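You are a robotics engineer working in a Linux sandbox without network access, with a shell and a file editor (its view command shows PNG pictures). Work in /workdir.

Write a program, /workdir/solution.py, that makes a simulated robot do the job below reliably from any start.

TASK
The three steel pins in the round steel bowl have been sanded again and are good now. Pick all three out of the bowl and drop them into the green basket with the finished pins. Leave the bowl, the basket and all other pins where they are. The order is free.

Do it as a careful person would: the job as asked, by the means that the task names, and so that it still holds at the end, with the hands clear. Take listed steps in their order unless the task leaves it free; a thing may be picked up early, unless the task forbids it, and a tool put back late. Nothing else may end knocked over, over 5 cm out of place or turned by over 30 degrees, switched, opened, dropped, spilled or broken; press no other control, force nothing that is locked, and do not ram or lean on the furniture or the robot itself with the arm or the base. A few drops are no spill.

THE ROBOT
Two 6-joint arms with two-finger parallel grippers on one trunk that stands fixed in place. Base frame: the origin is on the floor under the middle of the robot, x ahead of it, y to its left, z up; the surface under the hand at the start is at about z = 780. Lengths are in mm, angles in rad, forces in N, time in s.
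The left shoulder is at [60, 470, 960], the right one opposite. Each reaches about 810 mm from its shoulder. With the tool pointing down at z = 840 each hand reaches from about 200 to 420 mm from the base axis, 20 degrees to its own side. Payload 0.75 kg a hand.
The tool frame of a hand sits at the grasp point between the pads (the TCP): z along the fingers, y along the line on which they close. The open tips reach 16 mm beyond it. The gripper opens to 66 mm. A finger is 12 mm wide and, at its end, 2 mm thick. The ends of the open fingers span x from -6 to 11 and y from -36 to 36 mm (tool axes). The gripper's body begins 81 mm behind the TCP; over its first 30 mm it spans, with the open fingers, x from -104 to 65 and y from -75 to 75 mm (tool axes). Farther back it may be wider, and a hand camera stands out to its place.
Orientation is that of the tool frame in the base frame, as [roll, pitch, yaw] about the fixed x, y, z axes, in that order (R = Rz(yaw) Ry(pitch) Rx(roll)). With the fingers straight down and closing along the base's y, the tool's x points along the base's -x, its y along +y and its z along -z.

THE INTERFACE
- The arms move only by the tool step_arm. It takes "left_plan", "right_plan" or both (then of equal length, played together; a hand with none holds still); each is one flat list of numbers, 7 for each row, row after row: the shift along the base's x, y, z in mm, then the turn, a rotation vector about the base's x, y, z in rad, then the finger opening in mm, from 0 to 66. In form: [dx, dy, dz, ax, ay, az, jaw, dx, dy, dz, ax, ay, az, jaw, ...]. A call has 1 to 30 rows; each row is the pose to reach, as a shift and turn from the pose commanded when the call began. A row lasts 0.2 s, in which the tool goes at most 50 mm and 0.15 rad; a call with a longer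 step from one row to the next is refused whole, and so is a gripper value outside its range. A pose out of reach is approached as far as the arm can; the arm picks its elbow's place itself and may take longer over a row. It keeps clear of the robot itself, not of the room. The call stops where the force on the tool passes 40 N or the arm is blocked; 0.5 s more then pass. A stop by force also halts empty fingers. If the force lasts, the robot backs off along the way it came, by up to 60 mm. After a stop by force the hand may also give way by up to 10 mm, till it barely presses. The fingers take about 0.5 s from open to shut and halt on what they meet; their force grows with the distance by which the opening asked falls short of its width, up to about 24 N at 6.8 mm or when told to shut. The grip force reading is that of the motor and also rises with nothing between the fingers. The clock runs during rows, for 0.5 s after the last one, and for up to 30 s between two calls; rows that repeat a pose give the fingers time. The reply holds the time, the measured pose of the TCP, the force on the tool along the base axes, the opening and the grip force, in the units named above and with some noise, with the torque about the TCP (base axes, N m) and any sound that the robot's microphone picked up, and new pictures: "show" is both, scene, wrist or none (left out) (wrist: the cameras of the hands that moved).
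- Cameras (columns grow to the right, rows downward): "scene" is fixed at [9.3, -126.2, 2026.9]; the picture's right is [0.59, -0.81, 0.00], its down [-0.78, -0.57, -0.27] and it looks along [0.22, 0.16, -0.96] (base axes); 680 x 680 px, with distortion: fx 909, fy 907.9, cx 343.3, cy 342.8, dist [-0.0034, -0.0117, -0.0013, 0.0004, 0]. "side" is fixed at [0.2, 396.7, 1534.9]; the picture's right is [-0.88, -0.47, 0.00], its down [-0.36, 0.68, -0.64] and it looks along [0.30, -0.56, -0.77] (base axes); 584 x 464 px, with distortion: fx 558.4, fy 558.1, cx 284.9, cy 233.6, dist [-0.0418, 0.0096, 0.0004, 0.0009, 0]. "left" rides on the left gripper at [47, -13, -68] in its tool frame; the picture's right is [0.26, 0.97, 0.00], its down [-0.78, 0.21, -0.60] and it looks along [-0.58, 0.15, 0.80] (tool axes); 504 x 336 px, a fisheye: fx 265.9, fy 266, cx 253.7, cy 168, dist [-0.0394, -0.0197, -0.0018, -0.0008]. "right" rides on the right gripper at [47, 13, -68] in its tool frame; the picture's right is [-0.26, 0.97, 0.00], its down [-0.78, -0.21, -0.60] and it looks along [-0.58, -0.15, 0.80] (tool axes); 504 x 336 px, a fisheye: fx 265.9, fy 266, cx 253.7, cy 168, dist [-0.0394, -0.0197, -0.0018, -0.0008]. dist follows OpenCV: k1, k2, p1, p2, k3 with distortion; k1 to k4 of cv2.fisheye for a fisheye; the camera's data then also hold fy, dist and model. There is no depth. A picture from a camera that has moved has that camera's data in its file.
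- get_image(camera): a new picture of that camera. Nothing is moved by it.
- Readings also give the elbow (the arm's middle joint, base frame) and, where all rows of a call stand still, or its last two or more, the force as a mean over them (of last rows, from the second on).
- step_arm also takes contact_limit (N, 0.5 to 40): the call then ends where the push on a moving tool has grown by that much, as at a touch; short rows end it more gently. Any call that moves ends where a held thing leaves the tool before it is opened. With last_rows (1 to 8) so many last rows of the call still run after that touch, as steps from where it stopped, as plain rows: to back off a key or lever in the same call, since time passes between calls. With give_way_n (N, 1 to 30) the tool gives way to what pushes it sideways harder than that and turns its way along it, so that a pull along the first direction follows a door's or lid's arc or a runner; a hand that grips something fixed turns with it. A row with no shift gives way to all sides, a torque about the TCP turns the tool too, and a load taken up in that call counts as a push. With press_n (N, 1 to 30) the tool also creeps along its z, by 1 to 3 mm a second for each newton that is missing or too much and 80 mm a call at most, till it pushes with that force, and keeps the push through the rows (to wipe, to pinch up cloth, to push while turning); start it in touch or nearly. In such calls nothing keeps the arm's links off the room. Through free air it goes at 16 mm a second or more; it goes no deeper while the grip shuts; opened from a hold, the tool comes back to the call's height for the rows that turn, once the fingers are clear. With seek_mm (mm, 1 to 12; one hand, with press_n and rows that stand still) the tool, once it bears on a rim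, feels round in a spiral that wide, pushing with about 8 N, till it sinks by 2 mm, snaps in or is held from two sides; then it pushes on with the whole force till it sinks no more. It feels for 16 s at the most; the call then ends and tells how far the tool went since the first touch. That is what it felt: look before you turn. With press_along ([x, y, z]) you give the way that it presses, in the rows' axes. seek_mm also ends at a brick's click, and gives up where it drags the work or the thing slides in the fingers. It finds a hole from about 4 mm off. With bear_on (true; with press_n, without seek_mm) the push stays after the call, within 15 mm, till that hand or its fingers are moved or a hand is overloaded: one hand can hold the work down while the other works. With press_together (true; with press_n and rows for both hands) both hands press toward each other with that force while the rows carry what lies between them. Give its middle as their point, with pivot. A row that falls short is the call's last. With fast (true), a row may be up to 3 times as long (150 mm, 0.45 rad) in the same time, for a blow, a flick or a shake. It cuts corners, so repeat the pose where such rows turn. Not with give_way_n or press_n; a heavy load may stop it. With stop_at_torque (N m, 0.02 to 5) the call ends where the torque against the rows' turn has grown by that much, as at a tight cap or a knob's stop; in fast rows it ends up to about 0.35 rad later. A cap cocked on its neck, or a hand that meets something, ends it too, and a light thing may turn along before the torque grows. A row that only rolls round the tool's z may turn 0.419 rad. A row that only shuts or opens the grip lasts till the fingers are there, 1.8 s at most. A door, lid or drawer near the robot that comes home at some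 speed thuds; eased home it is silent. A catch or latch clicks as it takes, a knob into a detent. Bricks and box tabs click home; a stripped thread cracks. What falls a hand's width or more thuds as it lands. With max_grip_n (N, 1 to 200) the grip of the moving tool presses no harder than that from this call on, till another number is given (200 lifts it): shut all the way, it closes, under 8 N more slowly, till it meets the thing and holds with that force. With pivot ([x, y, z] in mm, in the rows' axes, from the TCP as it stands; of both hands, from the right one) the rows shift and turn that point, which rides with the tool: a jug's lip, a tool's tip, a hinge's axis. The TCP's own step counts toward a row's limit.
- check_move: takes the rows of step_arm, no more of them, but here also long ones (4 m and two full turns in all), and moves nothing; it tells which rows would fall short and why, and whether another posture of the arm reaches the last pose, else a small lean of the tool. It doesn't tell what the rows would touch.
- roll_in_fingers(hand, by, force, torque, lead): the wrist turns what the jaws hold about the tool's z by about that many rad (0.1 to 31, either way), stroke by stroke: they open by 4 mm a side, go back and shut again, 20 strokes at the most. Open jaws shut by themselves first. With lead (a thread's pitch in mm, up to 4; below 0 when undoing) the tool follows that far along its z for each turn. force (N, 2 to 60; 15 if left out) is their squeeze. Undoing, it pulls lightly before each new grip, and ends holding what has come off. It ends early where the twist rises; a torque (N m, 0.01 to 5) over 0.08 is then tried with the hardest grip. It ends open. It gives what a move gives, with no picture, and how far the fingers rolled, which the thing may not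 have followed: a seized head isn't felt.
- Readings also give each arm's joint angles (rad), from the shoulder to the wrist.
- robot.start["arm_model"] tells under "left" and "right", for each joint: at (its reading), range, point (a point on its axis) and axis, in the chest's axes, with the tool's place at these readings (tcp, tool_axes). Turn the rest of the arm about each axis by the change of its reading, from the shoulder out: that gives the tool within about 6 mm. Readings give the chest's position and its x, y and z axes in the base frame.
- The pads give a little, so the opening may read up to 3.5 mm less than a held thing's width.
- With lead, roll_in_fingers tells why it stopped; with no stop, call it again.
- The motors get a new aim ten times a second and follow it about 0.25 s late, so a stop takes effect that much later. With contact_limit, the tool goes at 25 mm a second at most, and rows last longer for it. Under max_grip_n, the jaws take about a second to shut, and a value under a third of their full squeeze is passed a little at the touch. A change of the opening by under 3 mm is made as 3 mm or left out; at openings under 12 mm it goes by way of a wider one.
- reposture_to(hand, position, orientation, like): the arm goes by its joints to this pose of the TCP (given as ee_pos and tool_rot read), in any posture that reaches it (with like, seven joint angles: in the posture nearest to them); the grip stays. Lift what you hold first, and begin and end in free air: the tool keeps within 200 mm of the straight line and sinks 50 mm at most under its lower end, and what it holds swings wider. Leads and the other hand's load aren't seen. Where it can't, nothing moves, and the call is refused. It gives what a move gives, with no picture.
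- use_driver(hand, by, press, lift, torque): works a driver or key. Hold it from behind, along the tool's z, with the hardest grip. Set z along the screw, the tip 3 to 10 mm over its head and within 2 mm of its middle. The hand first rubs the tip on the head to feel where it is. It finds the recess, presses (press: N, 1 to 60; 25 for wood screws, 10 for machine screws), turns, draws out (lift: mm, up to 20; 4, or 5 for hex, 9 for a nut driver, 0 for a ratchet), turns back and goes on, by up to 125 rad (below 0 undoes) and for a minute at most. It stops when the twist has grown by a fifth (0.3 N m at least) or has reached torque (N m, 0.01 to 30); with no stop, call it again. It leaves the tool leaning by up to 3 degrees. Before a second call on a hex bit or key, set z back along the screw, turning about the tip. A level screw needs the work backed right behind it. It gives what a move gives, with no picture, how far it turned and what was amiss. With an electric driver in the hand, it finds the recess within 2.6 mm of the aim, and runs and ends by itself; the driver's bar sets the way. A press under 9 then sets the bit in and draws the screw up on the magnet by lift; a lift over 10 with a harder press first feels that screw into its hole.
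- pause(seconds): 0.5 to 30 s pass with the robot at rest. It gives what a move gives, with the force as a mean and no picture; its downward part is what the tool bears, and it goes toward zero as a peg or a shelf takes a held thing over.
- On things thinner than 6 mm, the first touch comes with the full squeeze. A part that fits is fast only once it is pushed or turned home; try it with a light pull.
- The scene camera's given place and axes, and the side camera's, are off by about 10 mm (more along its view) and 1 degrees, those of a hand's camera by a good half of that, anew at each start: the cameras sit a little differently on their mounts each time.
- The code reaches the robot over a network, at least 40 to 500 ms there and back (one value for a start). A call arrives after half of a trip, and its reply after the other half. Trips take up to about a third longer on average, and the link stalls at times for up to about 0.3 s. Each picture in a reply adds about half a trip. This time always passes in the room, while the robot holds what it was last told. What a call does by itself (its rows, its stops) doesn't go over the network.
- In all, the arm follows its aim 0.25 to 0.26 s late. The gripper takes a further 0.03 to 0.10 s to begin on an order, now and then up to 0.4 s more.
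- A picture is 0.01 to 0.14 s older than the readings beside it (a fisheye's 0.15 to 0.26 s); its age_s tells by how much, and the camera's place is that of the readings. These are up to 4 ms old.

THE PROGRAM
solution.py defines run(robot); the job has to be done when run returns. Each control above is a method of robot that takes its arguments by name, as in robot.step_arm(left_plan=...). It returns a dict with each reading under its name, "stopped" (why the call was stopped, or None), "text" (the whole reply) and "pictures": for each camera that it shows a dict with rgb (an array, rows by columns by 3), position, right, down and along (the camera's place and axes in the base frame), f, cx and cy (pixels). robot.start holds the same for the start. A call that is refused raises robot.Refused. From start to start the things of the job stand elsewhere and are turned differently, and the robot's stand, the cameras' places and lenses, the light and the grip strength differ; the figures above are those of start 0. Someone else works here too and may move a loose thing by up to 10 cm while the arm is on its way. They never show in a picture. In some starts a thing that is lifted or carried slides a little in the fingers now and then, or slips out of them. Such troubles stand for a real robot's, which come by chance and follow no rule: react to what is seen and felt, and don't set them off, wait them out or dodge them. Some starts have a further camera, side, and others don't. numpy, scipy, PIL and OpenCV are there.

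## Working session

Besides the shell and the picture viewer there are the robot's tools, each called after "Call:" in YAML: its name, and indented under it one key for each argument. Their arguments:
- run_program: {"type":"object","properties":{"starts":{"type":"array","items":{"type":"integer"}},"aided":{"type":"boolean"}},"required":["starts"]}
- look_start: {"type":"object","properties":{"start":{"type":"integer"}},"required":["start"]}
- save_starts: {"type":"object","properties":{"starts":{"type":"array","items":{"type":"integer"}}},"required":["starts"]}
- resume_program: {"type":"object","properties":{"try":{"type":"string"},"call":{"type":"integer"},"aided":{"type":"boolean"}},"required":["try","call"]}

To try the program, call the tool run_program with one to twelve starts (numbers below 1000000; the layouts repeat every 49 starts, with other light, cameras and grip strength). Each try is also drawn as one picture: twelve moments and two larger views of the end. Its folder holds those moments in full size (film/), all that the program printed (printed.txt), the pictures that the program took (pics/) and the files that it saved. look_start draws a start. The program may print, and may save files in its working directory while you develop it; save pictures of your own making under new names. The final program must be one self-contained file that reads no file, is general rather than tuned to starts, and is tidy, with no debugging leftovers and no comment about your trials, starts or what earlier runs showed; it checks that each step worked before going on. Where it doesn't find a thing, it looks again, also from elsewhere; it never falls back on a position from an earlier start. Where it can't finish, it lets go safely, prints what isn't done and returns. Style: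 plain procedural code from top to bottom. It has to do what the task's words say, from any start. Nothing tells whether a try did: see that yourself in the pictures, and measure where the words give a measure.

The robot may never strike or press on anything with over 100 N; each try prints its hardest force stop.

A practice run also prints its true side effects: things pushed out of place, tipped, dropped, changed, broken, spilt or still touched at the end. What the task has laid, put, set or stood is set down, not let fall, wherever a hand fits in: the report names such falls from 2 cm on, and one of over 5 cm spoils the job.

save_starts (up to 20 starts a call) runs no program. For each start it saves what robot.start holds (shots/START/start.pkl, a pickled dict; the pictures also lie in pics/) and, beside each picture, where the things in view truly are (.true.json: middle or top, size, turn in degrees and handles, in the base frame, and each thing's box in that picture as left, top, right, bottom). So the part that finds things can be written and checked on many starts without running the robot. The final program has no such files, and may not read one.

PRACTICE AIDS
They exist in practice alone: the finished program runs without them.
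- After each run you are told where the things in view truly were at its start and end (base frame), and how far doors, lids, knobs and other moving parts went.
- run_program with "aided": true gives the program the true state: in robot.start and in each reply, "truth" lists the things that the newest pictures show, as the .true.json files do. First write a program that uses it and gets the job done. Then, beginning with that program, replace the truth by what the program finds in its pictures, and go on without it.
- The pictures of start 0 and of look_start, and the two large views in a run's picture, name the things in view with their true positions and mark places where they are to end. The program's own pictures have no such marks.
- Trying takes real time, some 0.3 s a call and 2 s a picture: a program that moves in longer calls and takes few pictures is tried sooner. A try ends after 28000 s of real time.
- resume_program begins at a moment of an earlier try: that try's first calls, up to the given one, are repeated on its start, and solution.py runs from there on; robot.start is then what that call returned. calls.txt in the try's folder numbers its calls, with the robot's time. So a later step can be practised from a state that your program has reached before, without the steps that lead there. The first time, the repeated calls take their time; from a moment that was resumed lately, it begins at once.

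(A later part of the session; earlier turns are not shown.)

```bash
cd /workdir && ls && ls runs | tail -20 && cat src/a_head.py src/b_see.py
```

```text
old
pics
runs
shots
solution.py
src
start0
tools
view
006_start8
007_start10
007_start11
007_start12
007_start13
007_start14
007_start15
007_start16
007_start17
007_start18
007_start19
007_start9
008_start12
008_start15
008_start18
008_start7
009_start15
009_start18
009_start50
009_start52
"""Pick the three pins out of the steel bowl and drop them into the green basket.

A fixed camera finds the bowl and the basket. The hand's camera is calibrated on
its own fingers and on the bowl's rim, and then guides the fingertips to each pin.
Lengths are in mm and angles in rad; places are in the base frame as the arm reads it.
"""
from itertools import chain, combinations, product

import cv2
import numpy as np
from scipy.ndimage import map_coordinates
from scipy.optimize import least_squares, minimize
from scipy.spatial.distance import cdist
from scipy.spatial.transform import Rotation

# The things of the job.
PIN_COUNT = 3
PIN_HALF_LENGTH = 16.0
PIN_AXIS_HEIGHT = 4.0
TABLE_Z = 780.0
BAR_HEIGHT = 33.0           # the red bar between bowl and basket
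BOWL_RADIUS = 79.0          # outer edge of the rim
BOWL_HEIGHT = 55.5          # that edge above the table
BOWL_DEPTH = 52.0           # from that edge down to the floor
BASKET_HALF = np.array([177.0, 114.0])
BASKET_CORNER = 60.0
BASKET_HEIGHT = 72.0
BASKET_DEPTH = 69.0
# Walls: heights from the rim's edge, and how far inside that edge the inner and the outer face lie there.
BOWL_WALL = ([-52.0, -25.0, -10.0, -4.0], [43.0, 22.0, 14.0, 10.0], [38.0, 15.0, 7.0, 0.0])
BASKET_WALL = ([-69.0, -18.0, -12.0], [45.0, 25.0, 22.0], [24.0, 10.0, 0.0])

# The hand, in tool axes.
TIP = np.array([3.5, 0.0, 16.0])    # midway between the fingertips
FINGER_OUTLINE = np.array([[14.5, 15.1, -15.0], [8.4, 0.4, 16.7], [-1.4, -0.1, 15.5], [-11.1, 2.6, -10.9]])
WRIST_TO_TCP = 200.0
WRIST_REACH = 588.0                 # from the shoulder, with the elbow still a little bent
WIDE_OPEN = 66.0

CLEAR_Z = TABLE_Z + BASKET_HEIGHT + 42.0    # fingertips at this height pass over bowl and basket
UP = np.array([0.0, 0.0, 1.0])
FLAT = np.array([1.0, 1.0, 0.0])


# ---------------------------------------------------------------- geometry

def turn(vector):
    return Rotation.from_rotvec(vector).as_matrix()


def direction(angle):
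    return np.array([np.cos(angle), np.sin(angle), 0.0])


def bearing(vector):
    return np.arctan2(vector[1], vector[0])


def flat_distance(a, b):
    return np.hypot(a[0] - b[0], a[1] - b[1])


def camera_view(picture):
    """A picture with its camera's axes as the columns of one matrix."""
    return dict(picture, position=np.array(picture["position"], float),
                axes=np.array([picture["right"], picture["down"], picture["along"]], float).T)


def project(view, points):
    """Pixels of the given points."""
    x, y, z = np.moveaxis((np.asarray(points, float) - view["position"]) @ view["axes"], -1, 0)
    k = view.get("dist", np.zeros(5))
    if view.get("model") == "fisheye":
        radius = np.hypot(x, y) + 1e-9
        angle = np.minimum(np.arctan2(radius, z), 1.4)
        scale = angle * np.polyval([k[3], k[2], k[1], k[0], 1.0], angle ** 2) / radius
        u, v = x * scale, y * scale
    else:
        x, y = x / np.maximum(z, 1.0), y / np.maximum(z, 1.0)
        r2 = np.minimum(x * x + y * y, 1.0)
        scale = np.polyval([k[4], k[1], k[0], 1.0], r2)
        u = x * scale + 2 * k[2] * x * y + k[3] * (r2 + 2 * x * x)
        v = y * scale + 2 * k[3] * x * y + k[2] * (r2 + 2 * y * y)
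    return np.stack([view["cx"] + view["f"] * u, view["cy"] + view.get("fy", view["f"]) * v], -1)


def at_height(view, points, z):
    """The points slid along the camera's lines of sight to a height."""
    rays = points - view["position"]
    return view["position"] + rays * (z - view["position"][2]) / rays[..., 2:]


def sample(image, pixels):
    return map_coordinates(image, [pixels[..., 1], pixels[..., 0]], order=1, mode="nearest")


def in_picture(view, pixels):
    height, width = view["rgb"].shape[:2]
    return ((pixels > 2) & (pixels < [width - 3, height - 3])).all(-1)


def blur(image, sigma):
    return cv2.GaussianBlur(np.asarray(image, np.float32), (0, 0), sigma)


def square(half, step):
    """x and y of a square grid round the origin."""
    line = np.arange(-round(half / step), round(half / step) + 1) * float(step)
    return np.meshgrid(line, line)


def top_view(view, centre, half, step):
    """The picture redrawn on the level plane through centre: colours, places and what is in view."""
    x, y = square(half, step)
    places = np.stack([x, y, 0 * x], -1) + centre
    pixels = project(view, places).astype(np.float32)
    colours = cv2.remap(view["rgb"].astype(np.float32), pixels[..., 0], pixels[..., 1],
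                        cv2.INTER_LINEAR, borderMode=cv2.BORDER_REPLICATE)
    return colours, places, in_picture(view, pixels)


def mean_over(image, shape):
    """At each pixel, the mean of the image over the shape laid there."""
    kernel = (shape / shape.sum()).astype(np.float32)
    return cv2.filter2D(image.astype(np.float32), -1, kernel, borderType=cv2.BORDER_CONSTANT)


def peak(score):
    return np.unravel_index(np.argmax(score), score.shape)


# ---------------------------------------------------------------- finding things in pictures

def find_bowl(view, around, half):
    """Middle of the rim of a smooth, colourless disc of the bowl's size on coloured ground, or None."""
    step = 2.0
    colours, places, seen = top_view(view, around, half + BOWL_RADIUS + 10, step)
    red, green, _ = np.moveaxis(blur(colours, 0.7), -1, 0)
    tint = (green - red) / (green + red + 20)
    light = np.log(green + 20)
    flaws = np.clip(np.abs(light - blur(light, 1.5)) / 0.08, 0, 1) + np.clip((np.abs(tint) - 0.1) / 0.1, 0, 1)
    radius = np.hypot(*square(BOWL_RADIUS, step))
    sizes = BOWL_RADIUS + np.array([-4.0, 0.0, 4.0])
    rings = np.zeros((len(sizes),) + tint.shape, np.float32)

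    def shifted(image, offset):
        return np.roll(image, (-round(offset[1] / step), -round(offset[0] / step)), (0, 1))

    for outward in rim_points(np.zeros(3), 1.0)[::3]:
        outside, inside = shifted(tint, 4 * outward), shifted(tint, -4 * outward)
        edge = np.clip(np.abs(outside - inside) / 0.12, 0, 1) * (np.abs(inside) < 0.12) * seen
        for ring, size in zip(rings, sizes):
            ring += shifted(edge, size * outward) / 40
    score = rings.max(0) - 0.6 * mean_over(flaws, (radius > 45) & (radius < 66))
    score[np.abs(places - around).max(-1) > half] = -1
    best = peak(score)
    return places[best] if score[best] > 0.25 else None


def rim_points(centre, radius=BOWL_RADIUS):
    angles = np.linspace(0, 2 * np.pi, 120, endpoint=False)
    return centre + radius * np.stack([np.cos(angles), np.sin(angles), 0 * angles], -1)


def rim_edges(view, centre, span):
    """Where steel meets colour within span of the expected rim: pixels, their normals, which hold."""
    colours = blur(view["rgb"], 0.8)
    tint = colours[..., 1] - colours[..., 0]
    pixels = np.stack([project(view, rim_points(centre, BOWL_RADIUS + offset))
                       for offset in np.linspace(-span, span, 57)], 1)
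    normals = pixels[:, -1] - pixels[:, 0]
    normals /= np.linalg.norm(normals, axis=1, keepdims=True)
    inside, outside = [sample(tint, pixels + side * 1.5 * normals[:, None]) for side in (-1, 1)]
    strength = np.abs(outside - inside) * (np.abs(outside) > np.abs(inside))
    best = strength.argmax(1)
    rows = np.arange(len(best))
    edges = pixels[rows, best]
    good = (best > 0) & (best < 56) & (strength[rows, best] > 12) & in_picture(view, edges)
    return edges, normals, good & ~behind_fingers(view, edges)


def rim_misfit(view, centre, found):
    edges, normals, good = found
    return ((project(view, rim_points(centre)) - edges) * normals).sum(1)[good]


def fit_rim(view, centre):
    """The rim's middle, with its height, fitted to its edge in the picture, or None."""
    for span in (7.0, 4.0, 2.5):
        found = rim_edges(view, centre, span)
        if found[2].sum() < 30:
            return None
        fit = least_squares(lambda middle: rim_misfit(view, middle, found), centre, loss="cauchy")
        centre = fit.x
    return centre if (np.abs(fit.fun) < 1.5).sum() >= 30 else None


def basket_inset(x, y):
    """How far points, given along and across the basket, lie inside the outer edge of its rim."""
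    x, y = np.abs(x) - BASKET_HALF[0] + BASKET_CORNER, np.abs(y) - BASKET_HALF[1] + BASKET_CORNER
    return BASKET_CORNER - np.hypot(np.maximum(x, 0), np.maximum(y, 0)) - np.minimum(np.maximum(x, y), 0)


def inset_of(points, basket):
    offset = points - basket["centre"]
    return basket_inset(offset @ direction(basket["angle"]), offset @ direction(basket["angle"] + np.pi / 2))


def find_basket(view, around, half):
    """Middle of the rim and direction of the long side of the pale green basket, or None."""
    step = 3.0
    colours, places, seen = top_view(view, around, half + BASKET_HALF[0], step)
    red, green, blue = np.moveaxis(colours, -1, 0)
    greenish = seen & (green > 1.08 * red + 4) & (green > blue)
    if greenish.sum() < 1000:
        return None
    mat = np.percentile(green[greenish], 30)
    pale = greenish * np.clip((green / mat - 1.3) / 0.3, 0, 1) * np.clip((green / (blue + 1) - 1.02) / 0.06, 0, 1)
    hidden = ~seen | ((np.ptp(colours, axis=-1) < 0.2 * green) & (green < 1.5 * mat))
    evidence = np.where(hidden, 0, 2 * pale - 1)
    x, y = square(BASKET_HALF[0] + 45, step)
    candidates = []
    for angle in np.radians(np.arange(0, 180, 6)):
        inset = basket_inset(x * np.cos(angle) + y * np.sin(angle), y * np.cos(angle) - x * np.sin(angle))
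        score = mean_over(evidence, (inset > 0) & (inset < 30)) - mean_over(np.maximum(evidence, 0), (inset < 0) & (inset > -25))
        candidates.append((score.max(), *places[peak(score)][:2], angle))
    inset = basket_inset(x, y)
    band = np.abs(inset) < 9
    weight = np.clip(inset[band] / 3, -1, 1)
    smooth = blur(evidence, 0.7)

    def mismatch(pose):
        middle, angle, scale = pose[:2], pose[2] / 150, 1 + pose[3] / 150
        points = middle + scale * (x[band, None] * direction(angle)[:2] + y[band, None] * direction(angle + np.pi / 2)[:2])
        return 1e-3 * pose[3] ** 2 - np.mean(weight * sample(smooth, (points - places[0, 0, :2]) / step)) / np.abs(weight).mean()

    _, middle_x, middle_y, angle = max(candidates)
    first = np.array([middle_x, middle_y, 150 * angle, 0])
    fit = minimize(mismatch, first, method="Nelder-Mead",
                   options={"initial_simplex": first + 4 * np.eye(5, 4), "xatol": 0.2, "fatol": 1e-3})
    if -fit.fun < 0.3:
        return None
    return {"centre": np.array([fit.x[0], fit.x[1], around[2]]), "angle": fit.x[2] / 150, "match": -fit.fun}


def finger_outline(opening):
    """Points along the outline of both fingers, a point just ahead of each, and the finger's side."""
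    corners = FINGER_OUTLINE
    runs = [(corners[0], corners[1], np.linspace(0.04, 0.96, 14)), (corners[1], corners[2], np.linspace(0.15, 0.85, 5)),
            (corners[2], corners[3], np.linspace(0.04, 0.96, 14))]
    points, ahead = [np.vstack([(a + (b - a) * (share[:, None] + lead) + [0, opening / 2, 0]) * [1, side, 1]
                                for side in (-1, 1) for a, b, share in runs]) for lead in (0.0, 0.01)]
    return points, ahead, np.repeat([-1, 1], len(points) // 2)


def behind_fingers(view, pixels):
    """Which of the pixels show a finger of the hand that carries the camera."""
    hidden = np.zeros(view["rgb"].shape[:2], np.uint8)
    for outline in view.get("fingers", []):
        corners = project(view, outline)
        base = [corners[-1] + 4 * (corners[-1] - corners[-2]), corners[0] + 4 * (corners[0] - corners[1])]
        cv2.fillPoly(hidden, [np.vstack([corners, base]).round().astype(np.int32)], 1)
    return sample(cv2.dilate(hidden, np.ones((5, 5), np.uint8)).astype(np.float32), pixels) > 0.5


def fit_mount(shots, position, axes):
    """The hand camera's true place and axes in the tool frame, from the dark fingers' outlines, or None."""
    def mounted(shot, change):
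        return dict(shot["picture"], position=position + change[:3], axes=turn(change[3:]) @ axes)

    def outline_pixels(shot, change):
        points, ahead, side = finger_outline(shot["opening"])
        pixels = project(mounted(shot, change), points)
        along = project(mounted(shot, change), ahead) - pixels
        along /= np.linalg.norm(along, axis=1, keepdims=True)
        return pixels, np.stack([-along[:, 1], along[:, 0]], -1) * side[:, None]

    def misfit(change):
        parts = [((outline_pixels(shot, change)[0] - edges) * normals).sum(1)[good]
                 for shot, (edges, normals, good) in zip(shots, found)]
        return np.concatenate(parts + [change[:3] / 10, change[3:] / 0.015])

    lights = [blur(shot["picture"]["rgb"].max(2), 0.8) for shot in shots]
    line = np.arange(-21.0, 21.1, 1.5)
    shifts = np.stack(np.meshgrid(line, line, line[::2]), -1).reshape(-1, 3)
    contrast = 0
    for shot, light in zip(shots, lights):
        normals = outline_pixels(shot, np.zeros(6))[1][::2]
        pixels = project(mounted(shot, np.zeros(6)), finger_outline(shot["opening"])[0][::2] - shifts[:, None])
        ratio = (sample(light, pixels + 3.5 * normals) + 12) / (sample(light, pixels - 3.5 * normals) + 12)
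        contrast = contrast + np.clip(np.log(ratio), -0.3, 0.6).mean(1)
    change = np.r_[shifts[contrast.argmax()], 0, 0, 0]
    for span in (6.0, 4.0, 2.5):
        found = []
        for shot, light in zip(shots, lights):
            pixels, normals = outline_pixels(shot, change)
            across = pixels[:, None] + np.linspace(-span, span, 41)[:, None] * normals[:, None]
            inner = sample(light, across - 3 * normals[:, None])
            rise = sample(light, across + normals[:, None]) - sample(light, across - normals[:, None])
            rise *= inner < np.percentile(inner[:, 0], 80) + 15
            best = rise.argmax(1)
            rows = np.arange(len(best))
            found.append((across[rows, best], normals, (best > 0) & (best < 40) & (rise[rows, best] > 12)))
        fit = least_squares(misfit, change, loss="cauchy", f_scale=0.5, x_scale="jac")
        change = fit.x
    if (np.abs(fit.fun) < 1.0).sum() < 30 * len(shots):
        return None
    return position + change[:3], turn(change[3:]) @ axes


def plain_colour(view, centre, half):
    """The colour of the steel round a point, as ratios to its green."""
    colours, _, seen = top_view(view, centre, half, 2.0)
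    plain = colours[seen & (colours.max(-1) < 225) & (colours.min(-1) > 30)]
    return np.median(plain / plain[:, 1:2], 0) if len(plain) else np.ones(3)


def redness(colours, steel):
    red, green, blue = np.moveaxis(np.log(blur(colours, 1.0) / steel + 25), -1, 0)
    return red - green - 0.5 * (green - blue)


def local_median(image, size):
    low, span = image.min(), np.ptp(image) + 1e-6
    return low + span / 255 * cv2.medianBlur(np.round(255 * (image - low) / span).astype(np.uint8), size)


def pin_likeness(colours, steel, step):
    """0 to 1 for each pixel of a top view: a pin is redder than steel or green ground, and paler than red."""
    tone = redness(colours, steel)
    ground = local_median(tone, 2 * round(17 / step) + 1)
    ground[np.abs(ground) < 0.09] = 0
    contrast = np.where(ground > 0.2, ground - tone, tone - ground)
    glare = blur(colours, 1.0).max(-1) > 240
    return ~glare * np.clip((contrast - 0.012 - 0.1 * np.abs(ground)) / (0.045 + 0.3 * np.abs(ground)), 0, 1)


def distance_to_pin(points, pin):
    """Level distance from points to the pin's axis."""
    offset = (points - pin["centre"]) * [1, 1, 0]
    along = np.clip(offset @ direction(pin["angle"]), -PIN_HALF_LENGTH + 1, PIN_HALF_LENGTH - 1)
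    return np.linalg.norm(offset - along[..., None] * direction(pin["angle"]), axis=-1)


def trace_pins(likeness, places, allowed):
    """The pin shapes in a top view whose middles lie where that is allowed, clearest first."""
    step = places[0, 1, 0] - places[0, 0, 0]
    likeness = likeness.astype(np.float32)
    x, y = square(22, step)

    def stencil(angle):
        along = np.abs(x * np.cos(angle) + y * np.sin(angle)) - PIN_HALF_LENGTH
        across = np.abs(y * np.cos(angle) - x * np.sin(angle))
        body = np.clip(2.8 - across, 0, 1) * np.clip(-along, 0, 1)
        flanks = np.clip(1.5 - np.abs(across - 4.7), 0, 1) * (along < -4)
        ends = np.clip(1.5 - np.abs(along - 2), 0, 1) * (across < 2.5)
        return (body / body.sum() - 0.5 * flanks / flanks.sum() - 0.15 * ends / ends.sum()).astype(np.float32)

    def mismatch(pose):
        patch = cv2.getRectSubPix(likeness, x.shape, (float(pose[0]), float(pose[1])))
        return -np.sum(patch * stencil(pose[2] / 20))

    angles = np.radians(np.arange(0, 180, 6))
    stencils = [stencil(angle) for angle in angles]
    pins = []
    while len(pins) < 10:
        scores = allowed * np.array([cv2.filter2D(likeness, -1, kernel, borderType=cv2.BORDER_CONSTANT) for kernel in stencils])
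        index, row, column = peak(scores)
        if scores[index, row, column] < 0.33:
            break
        first = np.array([column, row, 20 * angles[index]])
        fit = minimize(mismatch, first, method="Nelder-Mead",
                       options={"initial_simplex": first + np.eye(4, 3), "xatol": 0.1, "fatol": 1e-3})
        pins.append({"centre": places[0, 0] + step * np.r_[fit.x[:2], 0], "angle": fit.x[2] / 20, "match": -fit.fun})
        likeness[distance_to_pin(places, pins[-1]) < 5.5] = 0
    return pins


def find_pins(view, around, reach):
    """The pins that the hand's camera shows within reach of a point at the height of their axes."""
    step = 0.5
    colours, places, seen = top_view(view, around, reach + 22, step)
    seen &= ~behind_fingers(view, project(view, places))
    light = np.log(colours[..., 1] + 25)
    ribs = blur(np.abs(blur(light, 0.7) - blur(light, 2.0)), 1.5)
    likeness = seen * pin_likeness(colours, view["steel"], step) * np.clip((ribs - 0.01) / 0.02, 0, 1)
    return trace_pins(likeness, places, np.linalg.norm(places - around, axis=-1) <= reach)


def pins_in_basket(view, basket):
    """All the pins on the basket's floor."""
    step = 1.0
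    colours, places, seen = top_view(view, basket["centre"] - (BASKET_DEPTH - PIN_AXIS_HEIGHT) * UP, BASKET_HALF[0], step)
    seen &= ~behind_fingers(view, project(view, places))
    inset = inset_of(places, basket)
    return trace_pins(seen * (inset > 22) * pin_likeness(colours, np.ones(3), step), places, inset > 30)


def new_pins(before, after, around, site):
    """The pin shapes on the table, clear of bowl and basket, that a fixed camera's earlier picture lacks."""
    old, places, seen = top_view(before, around, 140, 1.0)
    change = np.log(blur(top_view(after, around, 140, 1.0)[0], 0.8) + 25) - np.log(blur(old, 0.8) + 25)
    change = np.abs(change - np.median(change, (0, 1))).max(-1)
    bowl, basket = site["bowl"], site["basket"]
    seen &= np.linalg.norm(at_height(after, places, bowl[2]) - bowl, axis=-1) > BOWL_RADIUS
    seen &= inset_of(at_height(after, places, basket["centre"][2]), basket) < 0
    return trace_pins(seen * np.clip((change - local_median(change, 35) - 0.08) / 0.15, 0, 1), places, seen)


def red_places(view, centre):
    """Points on the top of the red bar, which lies level with centre."""
    colours, places, seen = top_view(view, centre, 75, 3.0)
    return places[seen & (redness(colours, view["steel"]) > 0.22)]
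```

```bash
cd /workdir && cat src/c_arm.py tools/devwrap.py
```

```text
# ---------------------------------------------------------------- moving an arm

def read_pose(reading, hand):
    return np.array(reading[hand + "_ee_pos"], float), Rotation.from_euler("xyz", reading[hand + "_tool_rot"]).as_matrix()


def new_arm(robot, hand):
    """All that is known of one arm: its last reading and command, and its calibration."""
    start = robot.start
    position, axes = read_pose(start, hand)
    camera = camera_view(start["pictures"][hand])
    shoulder = np.array(start["chest position"]) + np.array(start["chest axes"]).T @ start["arm_model"][hand]["point"][1]
    return {"robot": robot, "hand": hand, "shoulder": shoulder, "reading": start, "aim": (position, axes),
            "jaw": WIDE_OPEN, "lean": np.eye(3), "steel": np.ones(3),
            "mount": (axes.T @ (camera["position"] - position), axes.T @ camera["axes"]),
            "offsets": {name: np.zeros(3) for name in ("scene", "side") if name in start["pictures"]}}


def tip_pose(arm):
    """Where the fingertips are, and the tool's true axes."""
    position, axes = read_pose(arm["reading"], arm["hand"])
    return position + arm["lean"] @ axes @ TIP, arm["lean"] @ axes


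def opening(arm):
    return arm["reading"][arm["hand"] + "_opening"]


def holds_pin(arm):
    return arm["jaw"] == 0 and opening(arm) > 1.5


def shift(arm, move=(0, 0, 0), rotation=(0, 0, 0), pace=25.0, rest=0, **options):
    """Shift and turn the command, by pace mm a row on average; False where the call was stopped."""
    move, rotation = np.array(move, float), np.array(rotation, float)
    count = int(np.clip(np.ceil(max(np.linalg.norm(move) / pace, np.linalg.norm(rotation) / 0.09)), 1, 30 - rest))
    shares = np.arange(1, count + 1) / count
    shares = np.r_[(shares + (1 - np.cos(np.pi * shares)) / 2) / 2, np.ones(rest)]
    plan = [float(value) for share in shares for value in (*(share * move), *(share * rotation), arm["jaw"])]
    try:
        arm["reading"] = arm["robot"].step_arm(**{arm["hand"] + "_plan": plan}, **options)
    except arm["robot"].Refused:
        return False
    if arm["reading"]["stopped"] or "out of reach" in arm["reading"]["text"]:
        arm["aim"] = read_pose(arm["reading"], arm["hand"])
        return False
    arm["aim"] = (arm["aim"][0] + move, turn(rotation) @ arm["aim"][1])
    return True


def go(arm, tip, axes, **options):
    """Send the fingertips straight to a place, with the tool truly along the given axes."""
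    position, aimed = arm["aim"]
    rotation = Rotation.from_matrix(arm["lean"].T @ axes @ aimed.T).as_rotvec()
    return shift(arm, tip - axes @ TIP - position, rotation, **options)


def set_jaw(arm, width, **options):
    arm["jaw"] = width
    return shift(arm, **options)


def steer(arm, error, sink):
    """Move the fingertips sideways and down. The stiff wrist makes the first millimetres, the soft arm the rest."""
    fingers = arm["aim"][1][:, 2]
    swing = error * min(1.0, 4.0 / max(np.linalg.norm(error), 1e-6))
    rotation = np.cross(fingers, swing) / (WRIST_TO_TCP + TIP[2])
    return shift(arm, np.cross(rotation, WRIST_TO_TCP * fingers) + error - swing - sink * UP, rotation, pace=6.0)


def down_axes(heading):
    """Tool axes with the fingers straight down and the camera facing along heading."""
    return np.stack([-direction(heading), direction(heading + np.pi / 2), -UP], 1)


def outward(arm, place):
    return bearing(place - arm["shoulder"])


def within_reach(arm, tip, axes):
    wrist = tip - axes @ TIP - WRIST_TO_TCP * (arm["lean"].T @ axes)[:, 2]
    return np.linalg.norm(wrist - arm["shoulder"]) <= WRIST_REACH


def reaching_axes(arm, tip, heading):
    """Tool axes for a heading, with the fingers as nearly down as the reach allows."""
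    hinge = direction(outward(arm, tip) - np.pi / 2)
    for tilt in np.radians(np.arange(0, 76)):
        axes = turn(tilt * hinge) @ down_axes(heading)
        if within_reach(arm, tip, axes):
            break
    return axes


def withdraw(arm):
    """Draw the hand back along its fingers till they are above the things."""
    tip, axes = tip_pose(arm)
    if tip[2] > CLEAR_Z - 25:
        return True
    return go(arm, tip + axes[:, 2] * (CLEAR_Z - tip[2]) / min(axes[2, 2], -0.6), axes, pace=14.0)


def travel(arm, tip, heading, **options):
    """Go above the things to a place; after a stop, once more, unless a pin was lost."""
    held = holds_pin(arm)
    for _ in range(2):
        if withdraw(arm) and go(arm, tip, reaching_axes(arm, tip, heading), **options):
            return True
        if held and not holds_pin(arm):
            break
    return False


def park(arm):
    """Take the hand to its own side, out of the fixed cameras' view of the job."""
    return travel(arm, arm["shoulder"] + [210, -30 * np.sign(arm["shoulder"][1]), 90], 0.0, pace=35.0)


def shoot(arm):
    """A picture from the hand's camera, taken once the arm has come to rest."""
    for _ in range(6):
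        before = tip_pose(arm)[0]
        shift(arm, show="wrist")
        if np.linalg.norm(tip_pose(arm)[0] - before) < 1.5:
            break
    return {"picture": arm["reading"]["pictures"][arm["hand"]], "opening": opening(arm),
            "pose": read_pose(arm["reading"], arm["hand"])}


def look_at(arm, target, back, aside, above, swing=0.0):
    """A shot of the target, with the open fingertips so far back, aside and above it."""
    heading = outward(arm, target) + swing
    withdraw(arm)
    arm["jaw"] = WIDE_OPEN
    travel(arm, target - back * direction(heading) + aside * direction(heading + np.pi / 2) + above * UP, heading, rest=2)
    return shoot(arm)


def hand_view(arm, shot):
    """A shot with its camera and the fingers where the calibration puts them."""
    position, axes = shot["pose"][0], arm["lean"] @ shot["pose"][1]
    fingers = [position + ((FINGER_OUTLINE + [0, shot["opening"] / 2, 0]) * [1, side, 1]) @ axes.T for side in (-1, 1)]
    return dict(shot["picture"], position=position + axes @ arm["mount"][0], axes=axes @ arm["mount"][1],
                fingers=fingers, steel=arm["steel"])


def fixed_view(arm, name):
    """A new picture of a fixed camera, shifted so that it agrees with the arm."""
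    view = camera_view(arm["robot"].get_image(camera=name)["pictures"][name])
    return dict(view, position=view["position"] + arm["offsets"][name])


# ======== development wrapper (never part of the final program) ========
import pickle as _pk, traceback as _tb
_LOG=[]; _TXT=[]
def _f(a):
    if isinstance(a,np.ndarray): return '['+' '.join('%.1f'%v for v in a.ravel())+']' if a.size<10 else 'arr'
    if isinstance(a,(float,np.floating)): return '%.2f'%a
    if isinstance(a,(list,tuple)): return '('+', '.join(_f(v) for v in a)+')'
    if isinstance(a,dict): return 'view' if 'rgb' in a else 'arm' if 'robot' in a else 'shot' if 'picture' in a else '{'+' '.join(k+':'+_f(v) for k,v in a.items() if k!='pin')+'}'
    return str(a)
_N=[0,0.0]
def note(*a): _TXT.append('#%d t%.0f '%tuple(_N)+' '.join(_f(v) for v in a))
class _Robot:
    def __init__(s,r): s.r=r; s.start=r.start; s.Refused=r.Refused
    def __getattr__(s,n):
        def call(**k):
            out=getattr(s.r,n)(**k); _N[0]+=1; _N[1]=out.get('t',_N[1]); _LOG.append(('call',n,k,out))
            extra=[l for l in out['text'].split('\n') if n!='get_image' and not l.startswith(('t:','left_','right_','chest','right joints','left joints'))]
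            if out.get('stopped') or extra: note('  !!',n,out.get('stopped'),extra)
            return out
        return call
def _wrap(name,keep):
    fn=globals()[name]
    def w(*a,**k):
        out=fn(*a,**k)
        if keep: _LOG.append(('fn',name,[x for x in a if not (isinstance(x,dict) and 'robot' in x)],out))
        note('  .',name,out if name!='fit_mount' or out is None else out[0]); return out
    globals()[name]=w
for _n in ('find_bowl','fit_rim','find_basket','fit_mount','find_pins','pins_in_basket','new_pins'): _wrap(_n,True)
for _n in globals().get('_TRACE',()): _wrap(_n,False)
_run=run
def run(robot):
    _LOG.append(('start','',{},robot.start))
    try: _run(_Robot(robot))
    except Exception: _TXT.append(_tb.format_exc()); print(_tb.format_exc()[-600:])
    _pk.dump(_LOG,open('log.pkl','wb')); open('notes.txt','w').write('\n'.join(_TXT)+'\n')
```

```bash
cd /workdir && cat src/d_job.py
```

```text
# ---------------------------------------------------------------- looking for the things

def lookouts(arm):
    """Views of the hand's camera from high above the middle of the table, one after the other."""
    for x, y in ((360, -100), (360, 80), (280, -220)):
        yield hand_view(arm, look_at(arm, np.array([x, y, TABLE_Z]), 30, 0, 260))


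def sight_bowl(arm, view):
    bowl = find_bowl(view, np.array([350, -100, TABLE_Z + BOWL_HEIGHT]), 250)
    return bowl if bowl is not None and flat_distance(bowl, arm["shoulder"]) < 700 else None


def bowl_in_shot(arm, shot, guess):
    view = hand_view(arm, shot)
    rough = find_bowl(view, guess, 130)
    return None if rough is None else fit_rim(view, rough)


def seek_bowl(arm, guess):
    """The middle of the bowl's rim, seen from above: where it is expected, or else where any camera shows it."""
    def guesses():
        if guess is not None:
            yield guess
        park(arm)
        yield from [sight_bowl(arm, fixed_view(arm, name)) for name in arm["offsets"]]
        yield from (sight_bowl(arm, view) for view in lookouts(arm))

    for place in guesses():
        if place is not None:
            bowl = bowl_in_shot(arm, look_at(arm, place, 10, 0, 130), place)
            if bowl is not None:
                return bowl
    return None


def calibrate_mount(arm):
    """Find how the hand's camera truly sits, from its view of the fingers at three openings."""
    shots = []
    for width in (WIDE_OPEN, 44.0, 24.0):
        set_jaw(arm, width)
        shots.append(shoot(arm))
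    mount = fit_mount(shots, *arm["mount"])
    if mount is not None:
        arm["mount"] = mount
    return mount is not None


def calibrate_lean(arm, bowl):
    """Find how the tool truly leans, from three views of the bowl's rim. Gives the rim's middle, or None."""
    shots, found = [], []
    for back, aside, above in ((50, 25, 115), (30, -25, 85), (22, 0, 48)):
        shots.append(look_at(arm, bowl, back, aside, above))
        bowl = bowl_in_shot(arm, shots[-1], bowl)
        if bowl is None:
            return None
        found.append(rim_edges(hand_view(arm, shots[-1]), bowl, 2.5))

    def misfit(guess):
        leaning = dict(arm, lean=turn(guess[3:]))
        return np.concatenate([rim_misfit(hand_view(leaning, shot), guess[:3], edges)
                               for shot, edges in zip(shots, found)] + [guess[3:] / 0.03])

    fit = least_squares(misfit, np.r_[bowl, Rotation.from_matrix(arm["lean"]).as_rotvec()], x_scale="jac")
    fit = least_squares(misfit, fit.x, loss="cauchy", x_scale="jac")
    note("lean", np.degrees(fit.x[3:]), fit.x[:3], np.percentile(np.abs(fit.fun), [50, 80]) * 10, len(fit.fun))
    if np.percentile(np.abs(fit.fun), 80) > 2.0 or np.linalg.norm(fit.x[3:]) > 0.2:
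        return None
    arm["lean"] = turn(fit.x[3:])
    arm["steel"] = plain_colour(hand_view(arm, shots[-1]), fit.x[:3] - BOWL_DEPTH * UP, 50)
    return fit.x[:3]


def calibrate(arm):
    """Bring the hand's camera and the fixed ones into line with the arm. Gives the bowl's place, or None."""
    mounted = False
    for attempt in range(4):
        park(arm)
        before = {name: sight_bowl(arm, fixed_view(arm, name)) for name in arm["offsets"]}
        before = {name: place for name, place in before.items() if place is not None}
        if not mounted:
            over = next(iter(before.values()), np.array([350, -100, TABLE_Z + BOWL_HEIGHT]))
            look_at(arm, over, 10, 30 * attempt, 130)
            mounted = calibrate_mount(arm)
        bowl = seek_bowl(arm, next(iter(before.values()), None)) if mounted else None
        bowl = None if bowl is None else calibrate_lean(arm, bowl)
        if bowl is None:
            continue
        park(arm)
        after = {name: sight_bowl(arm, fixed_view(arm, name)) for name in before}
        after = {name: place for name, place in after.items() if place is not None and flat_distance(place, bowl) < 50}
        if all(flat_distance(before[name], place) < 5 for name, place in after.items()) and (after or attempt):
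            for name, place in after.items():
                arm["offsets"][name] = bowl - place
            return bowl
    return None


def sight_basket(view, bowl):
    return find_basket(view, np.array([450, 120, bowl[2] - BOWL_HEIGHT + BASKET_HEIGHT]), 300)


def seek_basket(arm, bowl, with_hand):
    """The basket as the first camera shows it that can see it, or None."""
    views = chain((fixed_view(arm, name) for name in arm["offsets"]), lookouts(arm) if with_hand else ())
    return next((basket for basket in (sight_basket(view, bowl) for view in views) if basket), None)


def seek_basket_pins(arm, basket, expected):
    """The pins in the basket; while fewer than expected show, it is looked into from elsewhere."""
    end = drop_spots(arm, basket)[0]
    views = chain((fixed_view(arm, name) for name in arm["offsets"]),
                  (hand_view(arm, look_at(arm, end, 15, 0, 75, swing)) for swing in (-np.pi / 2, 0.0)))
    pins = []
    for view in views:
        pins = max(pins, pins_in_basket(view, basket), key=len)
        if len(pins) >= expected:
            break
    return pins


def seek_bowl_pins(arm, site):
    """The pins in the bowl, whose place is measured anew; None where the bowl itself isn't found."""
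    empty_views = 0
    for _ in range(5):
        shot = look_at(arm, site["bowl"], 22, 0, 48, -0.9 * empty_views)
        bowl = bowl_in_shot(arm, shot, site["bowl"])
        if bowl is None or flat_distance(bowl, site["bowl"]) > 25:
            site["bowl"] = seek_bowl(arm, site["bowl"] if bowl is None else bowl)
            if site["bowl"] is None:
                return None
        else:
            site["pushed"] += (bowl - site["bowl"]) * FLAT
            site["bowl"] = bowl
            pins = find_pins(hand_view(arm, shot), bowl - (BOWL_DEPTH - PIN_AXIS_HEIGHT) * UP, 42)
            empty_views += not pins
            if pins or empty_views == 2:
                return pins
    return None


def seek_lost_pins(arm, site, pictures, losses):
    """Pins that have turned up on the table or the bar near where one was lost, as the hand's camera measures them."""
    table = site["bowl"][2] - BOWL_HEIGHT
    park(arm)
    marks = []
    for name, before in pictures.items():
        after = fixed_view(arm, name)
        for place in losses:
            for mark in new_pins(before, after, np.r_[place[:2], table + PIN_AXIS_HEIGHT], site):
                if all(flat_distance(mark["centre"], other["centre"]) > 20 for other in marks):
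                    marks.append(dict(mark, view=after))
    pins = []
    for mark in marks[:4]:
        views = [hand_view(arm, look_at(arm, mark["centre"], 10, 0, 125, swing)) for swing in (-1.5, 0.0, 1.5)]
        pairs = []
        for floor in (table, table + BAR_HEIGHT):
            place = at_height(mark["view"], mark["centre"], floor + PIN_AXIS_HEIGHT)
            sightings = [pin for view in views for pin in find_pins(view, place, 16)[:1]
                         if abs(np.sin(pin["angle"] - mark["angle"])) < 0.4]
            pairs += [pair for pair in combinations(sightings, 2) if flat_distance(pair[0]["centre"], pair[1]["centre"]) < 6]
        if pairs:
            pin = max(chain(*pairs), key=lambda pin: pin["match"])
            top = np.r_[pin["centre"][:2], table + BAR_HEIGHT]
            pins.append(dict(pin, bar=red_places(views[1], top) if pin["centre"][2] < top[2] else []))
    return pins


# ---------------------------------------------------------------- room for the hand

def hand_points(jaw):
    """Points on the outside of the fingers, the camera and the body, from the fingertips, in tool axes."""
    fingers = [[edge * (5 + 0.3 * rise), side * (jaw / 2 + face * min(2 + 0.45 * rise, 26)), -rise]
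               for rise, side, edge, face in product(range(0, 97, 6), (-1, 1), (-1, 0, 1), (0, 1))]
    camera = list(product((35, 58), (-25, 0, 25), (-76,)))
    body = [[x, y, z] for x, y, z in product(range(-107, 63, 13), range(-75, 76, 15), (-97, -127))
            if abs(y) <= 30 or abs(x) <= 35]
    return np.array(fingers + camera + body, float)


def wall_room(inset, height, wall):
    """How far points keep from a vessel's wall, all of them inside or all outside, or above it."""
    heights, inner, outer = wall
    return max(np.maximum(gap, height - 2.5).min()
               for gap in (inset - np.interp(height, heights, inner), np.interp(height, heights, outer) - inset))


def room_round(points, site, bar=()):
    """How far points keep from the bowl, the basket and the bar."""
    bowl, basket = site["bowl"], site["basket"]
    room = min(wall_room(BOWL_RADIUS - np.linalg.norm((points - bowl) * FLAT, axis=1), points[:, 2] - bowl[2], BOWL_WALL),
               wall_room(inset_of(points, basket), points[:, 2] - basket["centre"][2], BASKET_WALL))
    if len(bar):
        room = min(room, np.maximum(cdist(points[:, :2], bar[:, :2]).min(1) - 3, points[:, 2] - bar[0, 2]).min())
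    return room


def plan_grasp(arm, pin, neighbours, site, bar):
    """The grasp across the pin's shank that leaves the fingers the most room, or None."""
    heading = outward(arm, pin["centre"])
    heading += (pin["angle"] - heading + np.pi / 2) % np.pi - np.pi / 2
    along, across = direction(heading), direction(heading + np.pi / 2)
    grasps = []
    for slide, left, right in product((0.0, -4.0, 4.0), (5.5, 7.5, 9.0), (5.5, 7.5, 9.0)):
        middle = pin["centre"] + slide * along - PIN_AXIS_HEIGHT * UP
        ends = np.array([middle + side * across + end * along for side in (left + 0.5, -right - 0.5) for end in (-5, 0, 5)])
        play = min([left - 3, right - 3] + [distance_to_pin(ends, other).min() - 3.5 for other in neighbours if other is not pin])
        hand = hand_points(left + right)
        for roll, pitch in np.radians(list(product((0, -7, 7, -14, 14, -21, 21), (0, -15, 15, -30, 30)))):
            axes = turn(roll * along + pitch * across) @ down_axes(heading)
            points = hand @ axes.T
            tip = middle + (left - right) / 2 * across - points[:, 2].min() * UP
            if within_reach(arm, tip, axes):
                room = room_round(tip + points, site, bar)
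                merit = min(play, room) + 0.05 * (left + right) - 0.2 * abs(slide) - 5 * np.hypot(roll, pitch)
                grasps.append({"pin": pin, "tip": tip, "axes": axes, "heading": heading, "jaw": left + right,
                               "room": room, "merit": merit})
                if room >= play:
                    break
    return max(grasps, key=lambda grasp: grasp["merit"], default=None)


def drop_spots(arm, basket):
    """Places well inside the basket, at the height of its rim, the nearest first."""
    x, y = square(BASKET_HALF[0], 5.0)
    inside = basket_inset(x, y) >= 58
    spots = basket["centre"] + x[inside, None] * direction(basket["angle"]) + y[inside, None] * direction(basket["angle"] + np.pi / 2)
    return spots[np.argsort(np.linalg.norm(spots - arm["shoulder"], axis=1))]


def plan_drop(arm, site):
    """The lowest pose over the nearest free spot of the basket in which the hand touches nothing, or None."""
    basket = site["basket"]
    hand = hand_points(20.0)
    for spot in drop_spots(arm, basket)[:150]:
        heading = outward(arm, spot)
        length = spot + np.array([-PIN_HALF_LENGTH, 0, PIN_HALF_LENGTH])[:, None] * direction(heading)
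        if any(distance_to_pin(length, pin).min() < 16 for pin in site["lying"]):
            continue
        for height in np.arange(18.0, 150.0, 3.0):
            tip = spot + (height - BASKET_DEPTH) * UP
            axes = reaching_axes(arm, tip, heading)
            if not within_reach(arm, tip, axes):
                continue
            if room_round(tip + hand @ axes.T, site) >= 10:
                return tip, axes
    return None


# ---------------------------------------------------------------- the job

def lower_onto(arm, grasp, press):
    """Steer the fingertips down on both sides of the pin, to its floor; press is how much deeper to feel for that."""
    back = grasp["axes"][:, 2] / grasp["axes"][2, 2]

    def state():
        offset = tip_pose(arm)[0] - grasp["tip"]
        return offset[2], offset[2] * back - offset

    arm["jaw"] = grasp["jaw"]
    for _ in range(14):
        height, error = state()
        note("steer", error @ direction(grasp["heading"]), error @ direction(grasp["heading"] + np.pi / 2), height)
        if height < 13.5 and abs(error @ grasp["axes"][:, 1]) < 0.9 and np.linalg.norm(error) < 2.2:
            break
        sink = np.clip(height - 11.0, 0, 12)
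        if not steer(arm, error - sink * back * FLAT, sink):
            return False
    for goal in (3.5, 0.5 - press, 0.0):
        height, error = state()
        note("down", error @ direction(grasp["heading"]), error @ direction(grasp["heading"] + np.pi / 2), height)
        if goal == 0 and height < 1.8:
            break
        if np.linalg.norm(error) > 4 or not steer(arm, 0.6 * error - (height - goal) * back * FLAT, height - goal):
            return False
    return state()[0] < 3.5 + press / 2


def pick(arm, site, pins, misses):
    """Take hold of the pin that is easiest to grasp. True where the shut fingers hold it."""
    grasps = [plan_grasp(arm, pin, pins, site, pin.get("bar", ())) for pin in pins]
    grasps = [grasp for grasp in grasps if grasp and grasp["room"] > (1 if "bar" in grasp["pin"] else -6)]
    if not grasps:
        return False
    grasp = sorted(grasps, key=lambda grasp: -grasp["merit"])[misses % len(grasps)]
    pin, axes = grasp["pin"], grasp["axes"]
    bar, back = pin.get("bar", ()), axes[:, 2] / axes[2, 2]
    arm["jaw"] = 36.0
    hover = grasp["tip"] + 32 * back - 4 * direction(grasp["heading"])
    while room_round(hover + hand_points(arm["jaw"]) @ axes.T, site, bar) < 5:
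        hover = hover + 4 * back
    above = hover + max(CLEAR_Z - 25 - hover[2], 0) * back
    if not (go(arm, above, axes) and go(arm, hover, axes, pace=15.0, rest=1)):
        return False
    near = find_pins(hand_view(arm, shoot(arm)), pin["centre"], 30)
    same = [other for other in near if flat_distance(other["centre"], pin["centre"]) < 8
            and abs(np.sin(other["angle"] - pin["angle"])) < 0.3]
    if not same:
        return False
    note("refind", same[0]["centre"] - pin["centre"], np.degrees(same[0]["angle"] - pin["angle"]), same[0]["match"], hover[2] - grasp["tip"][2])
    grasp["tip"] = grasp["tip"] + same[0]["centre"] - pin["centre"]
    if not lower_onto(arm, grasp, 4.0 if "bar" in pin else min(misses, 4.0)):
        return False
    set_jaw(arm, 0.0, rest=2)
    note("shut", opening(arm), tip_pose(arm)[0][2] - grasp["tip"][2], grasp["jaw"], grasp["room"], np.degrees(np.arccos(-axes[2, 2])))
    if opening(arm) > 7.5 and misses < 3:   # two pins, or a head
        set_jaw(arm, grasp["jaw"], rest=2)
    return holds_pin(arm)


def deliver(arm, site):
    """Carry the held pin over the basket and drop it in. True where it was let go there."""
    for _ in range(3):
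        pose = plan_drop(arm, site)
        if pose is None:
            return False
        tip, axes = pose
        above = np.r_[tip[:2], max(CLEAR_Z, tip[2] + 30)]
        if not (travel(arm, above, outward(arm, tip)) and holds_pin(arm)):
            return False
        basket = seek_basket(arm, site["bowl"], with_hand=False)
        if basket is None:
            if not travel(arm, np.r_[site["bowl"][:2], CLEAR_Z], outward(arm, site["bowl"])):
                return False
            basket = seek_basket(arm, site["bowl"], with_hand=False) or sight_basket(hand_view(arm, shoot(arm)), site["bowl"])
            if basket is None or not travel(arm, above, outward(arm, tip)):
                return False
        note("recheck", basket["centre"] - site["basket"]["centre"], np.degrees(basket["angle"] - site["basket"]["angle"]), inset_of(tip, basket) - inset_of(tip, site["basket"]))
        if flat_distance(basket["centre"], site["basket"]["centre"]) < 12 and abs(np.sin(basket["angle"] - site["basket"]["angle"])) < 0.08:
            go(arm, tip, axes, pace=12.0, rest=1)
            note("release", tip - basket["centre"] + BASKET_DEPTH * UP, tip_pose(arm)[0] - tip, np.degrees(np.arccos(-axes[2, 2])), arm["reading"]["right_contact_force"])
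            if not holds_pin(arm) or inset_of(tip_pose(arm)[0], basket) < 35:
                return False
            set_jaw(arm, 20.0, rest=2)
            return opening(arm) > 12
        site["basket"] = basket
        site["lying"] = seek_basket_pins(arm, basket, 0)
    return False


def put_back(arm, site):
    """Lay the held pin back into the bowl."""
    heading = outward(arm, site["bowl"])
    travel(arm, np.r_[site["bowl"][:2], CLEAR_Z], heading, rest=2)
    bowl = bowl_in_shot(arm, shoot(arm), site["bowl"])
    tip = (site["bowl"] if bowl is None else bowl) - (BOWL_DEPTH - 16) * UP
    travel(arm, np.r_[tip[:2], CLEAR_Z], heading)
    go(arm, tip, reaching_axes(arm, tip, heading), pace=12.0)
    set_jaw(arm, 16.0, rest=2)


def move_pins(arm):
    """Move the pins one by one. Gives how many are seen in the basket, and why it ended where that is too few."""
    site = {"bowl": calibrate(arm), "pushed": np.zeros(3)}
    if site["bowl"] is None:
        return 0, "the bowl was not found"
    pictures = {name: fixed_view(arm, name) for name in arm["offsets"]}
    finished, landed, dropped, misses, losses = None, 0, 0, 0, []
    for tries_left in range(14, -1, -1):
        site["basket"] = seek_basket(arm, site["bowl"], with_hand=True)
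        if site["basket"] is None:
            return landed, "the basket was not found"
        site["lying"] = seek_basket_pins(arm, site["basket"], 1 if finished is None else finished + dropped)
        finished = len(site["lying"]) if finished is None else finished
        landed = len(site["lying"]) - finished
        note("count", finished, landed, dropped, misses, site["pushed"])
        if min(dropped, landed) >= PIN_COUNT:
            return landed, ""
        pins = seek_bowl_pins(arm, site)
        if pins is None:
            return landed, "the bowl was not found again"
        if not pins and landed < PIN_COUNT:
            pins = seek_lost_pins(arm, site, pictures, losses)
        if not pins:
            return landed, "the bowl is empty and no lost pin is in sight"
        if plan_drop(arm, site) is None:
            return landed, "the basket is out of reach"
        if tries_left == 0 or misses > 5 or np.linalg.norm(site["pushed"]) > 35:
            break
        misses += 1
        if pick(arm, site, pins, misses - 1):
            misses = 0
            if deliver(arm, site):
                dropped += 1
            elif holds_pin(arm):
                put_back(arm, site)
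            else:
                losses.append(tip_pose(arm)[0])
        park(arm)
    return landed, "a pin could not be grasped and carried"


def run(robot):
    park(new_arm(robot, "left"))
    arm = new_arm(robot, "right")
    landed, reason = move_pins(arm)
    park(arm)
    if landed >= PIN_COUNT:
        print("Done: all three pins are in the basket.")
    else:
        print(f"Not done: {max(landed, 0)} of {PIN_COUNT} pins are seen in the basket; {reason}.")
```

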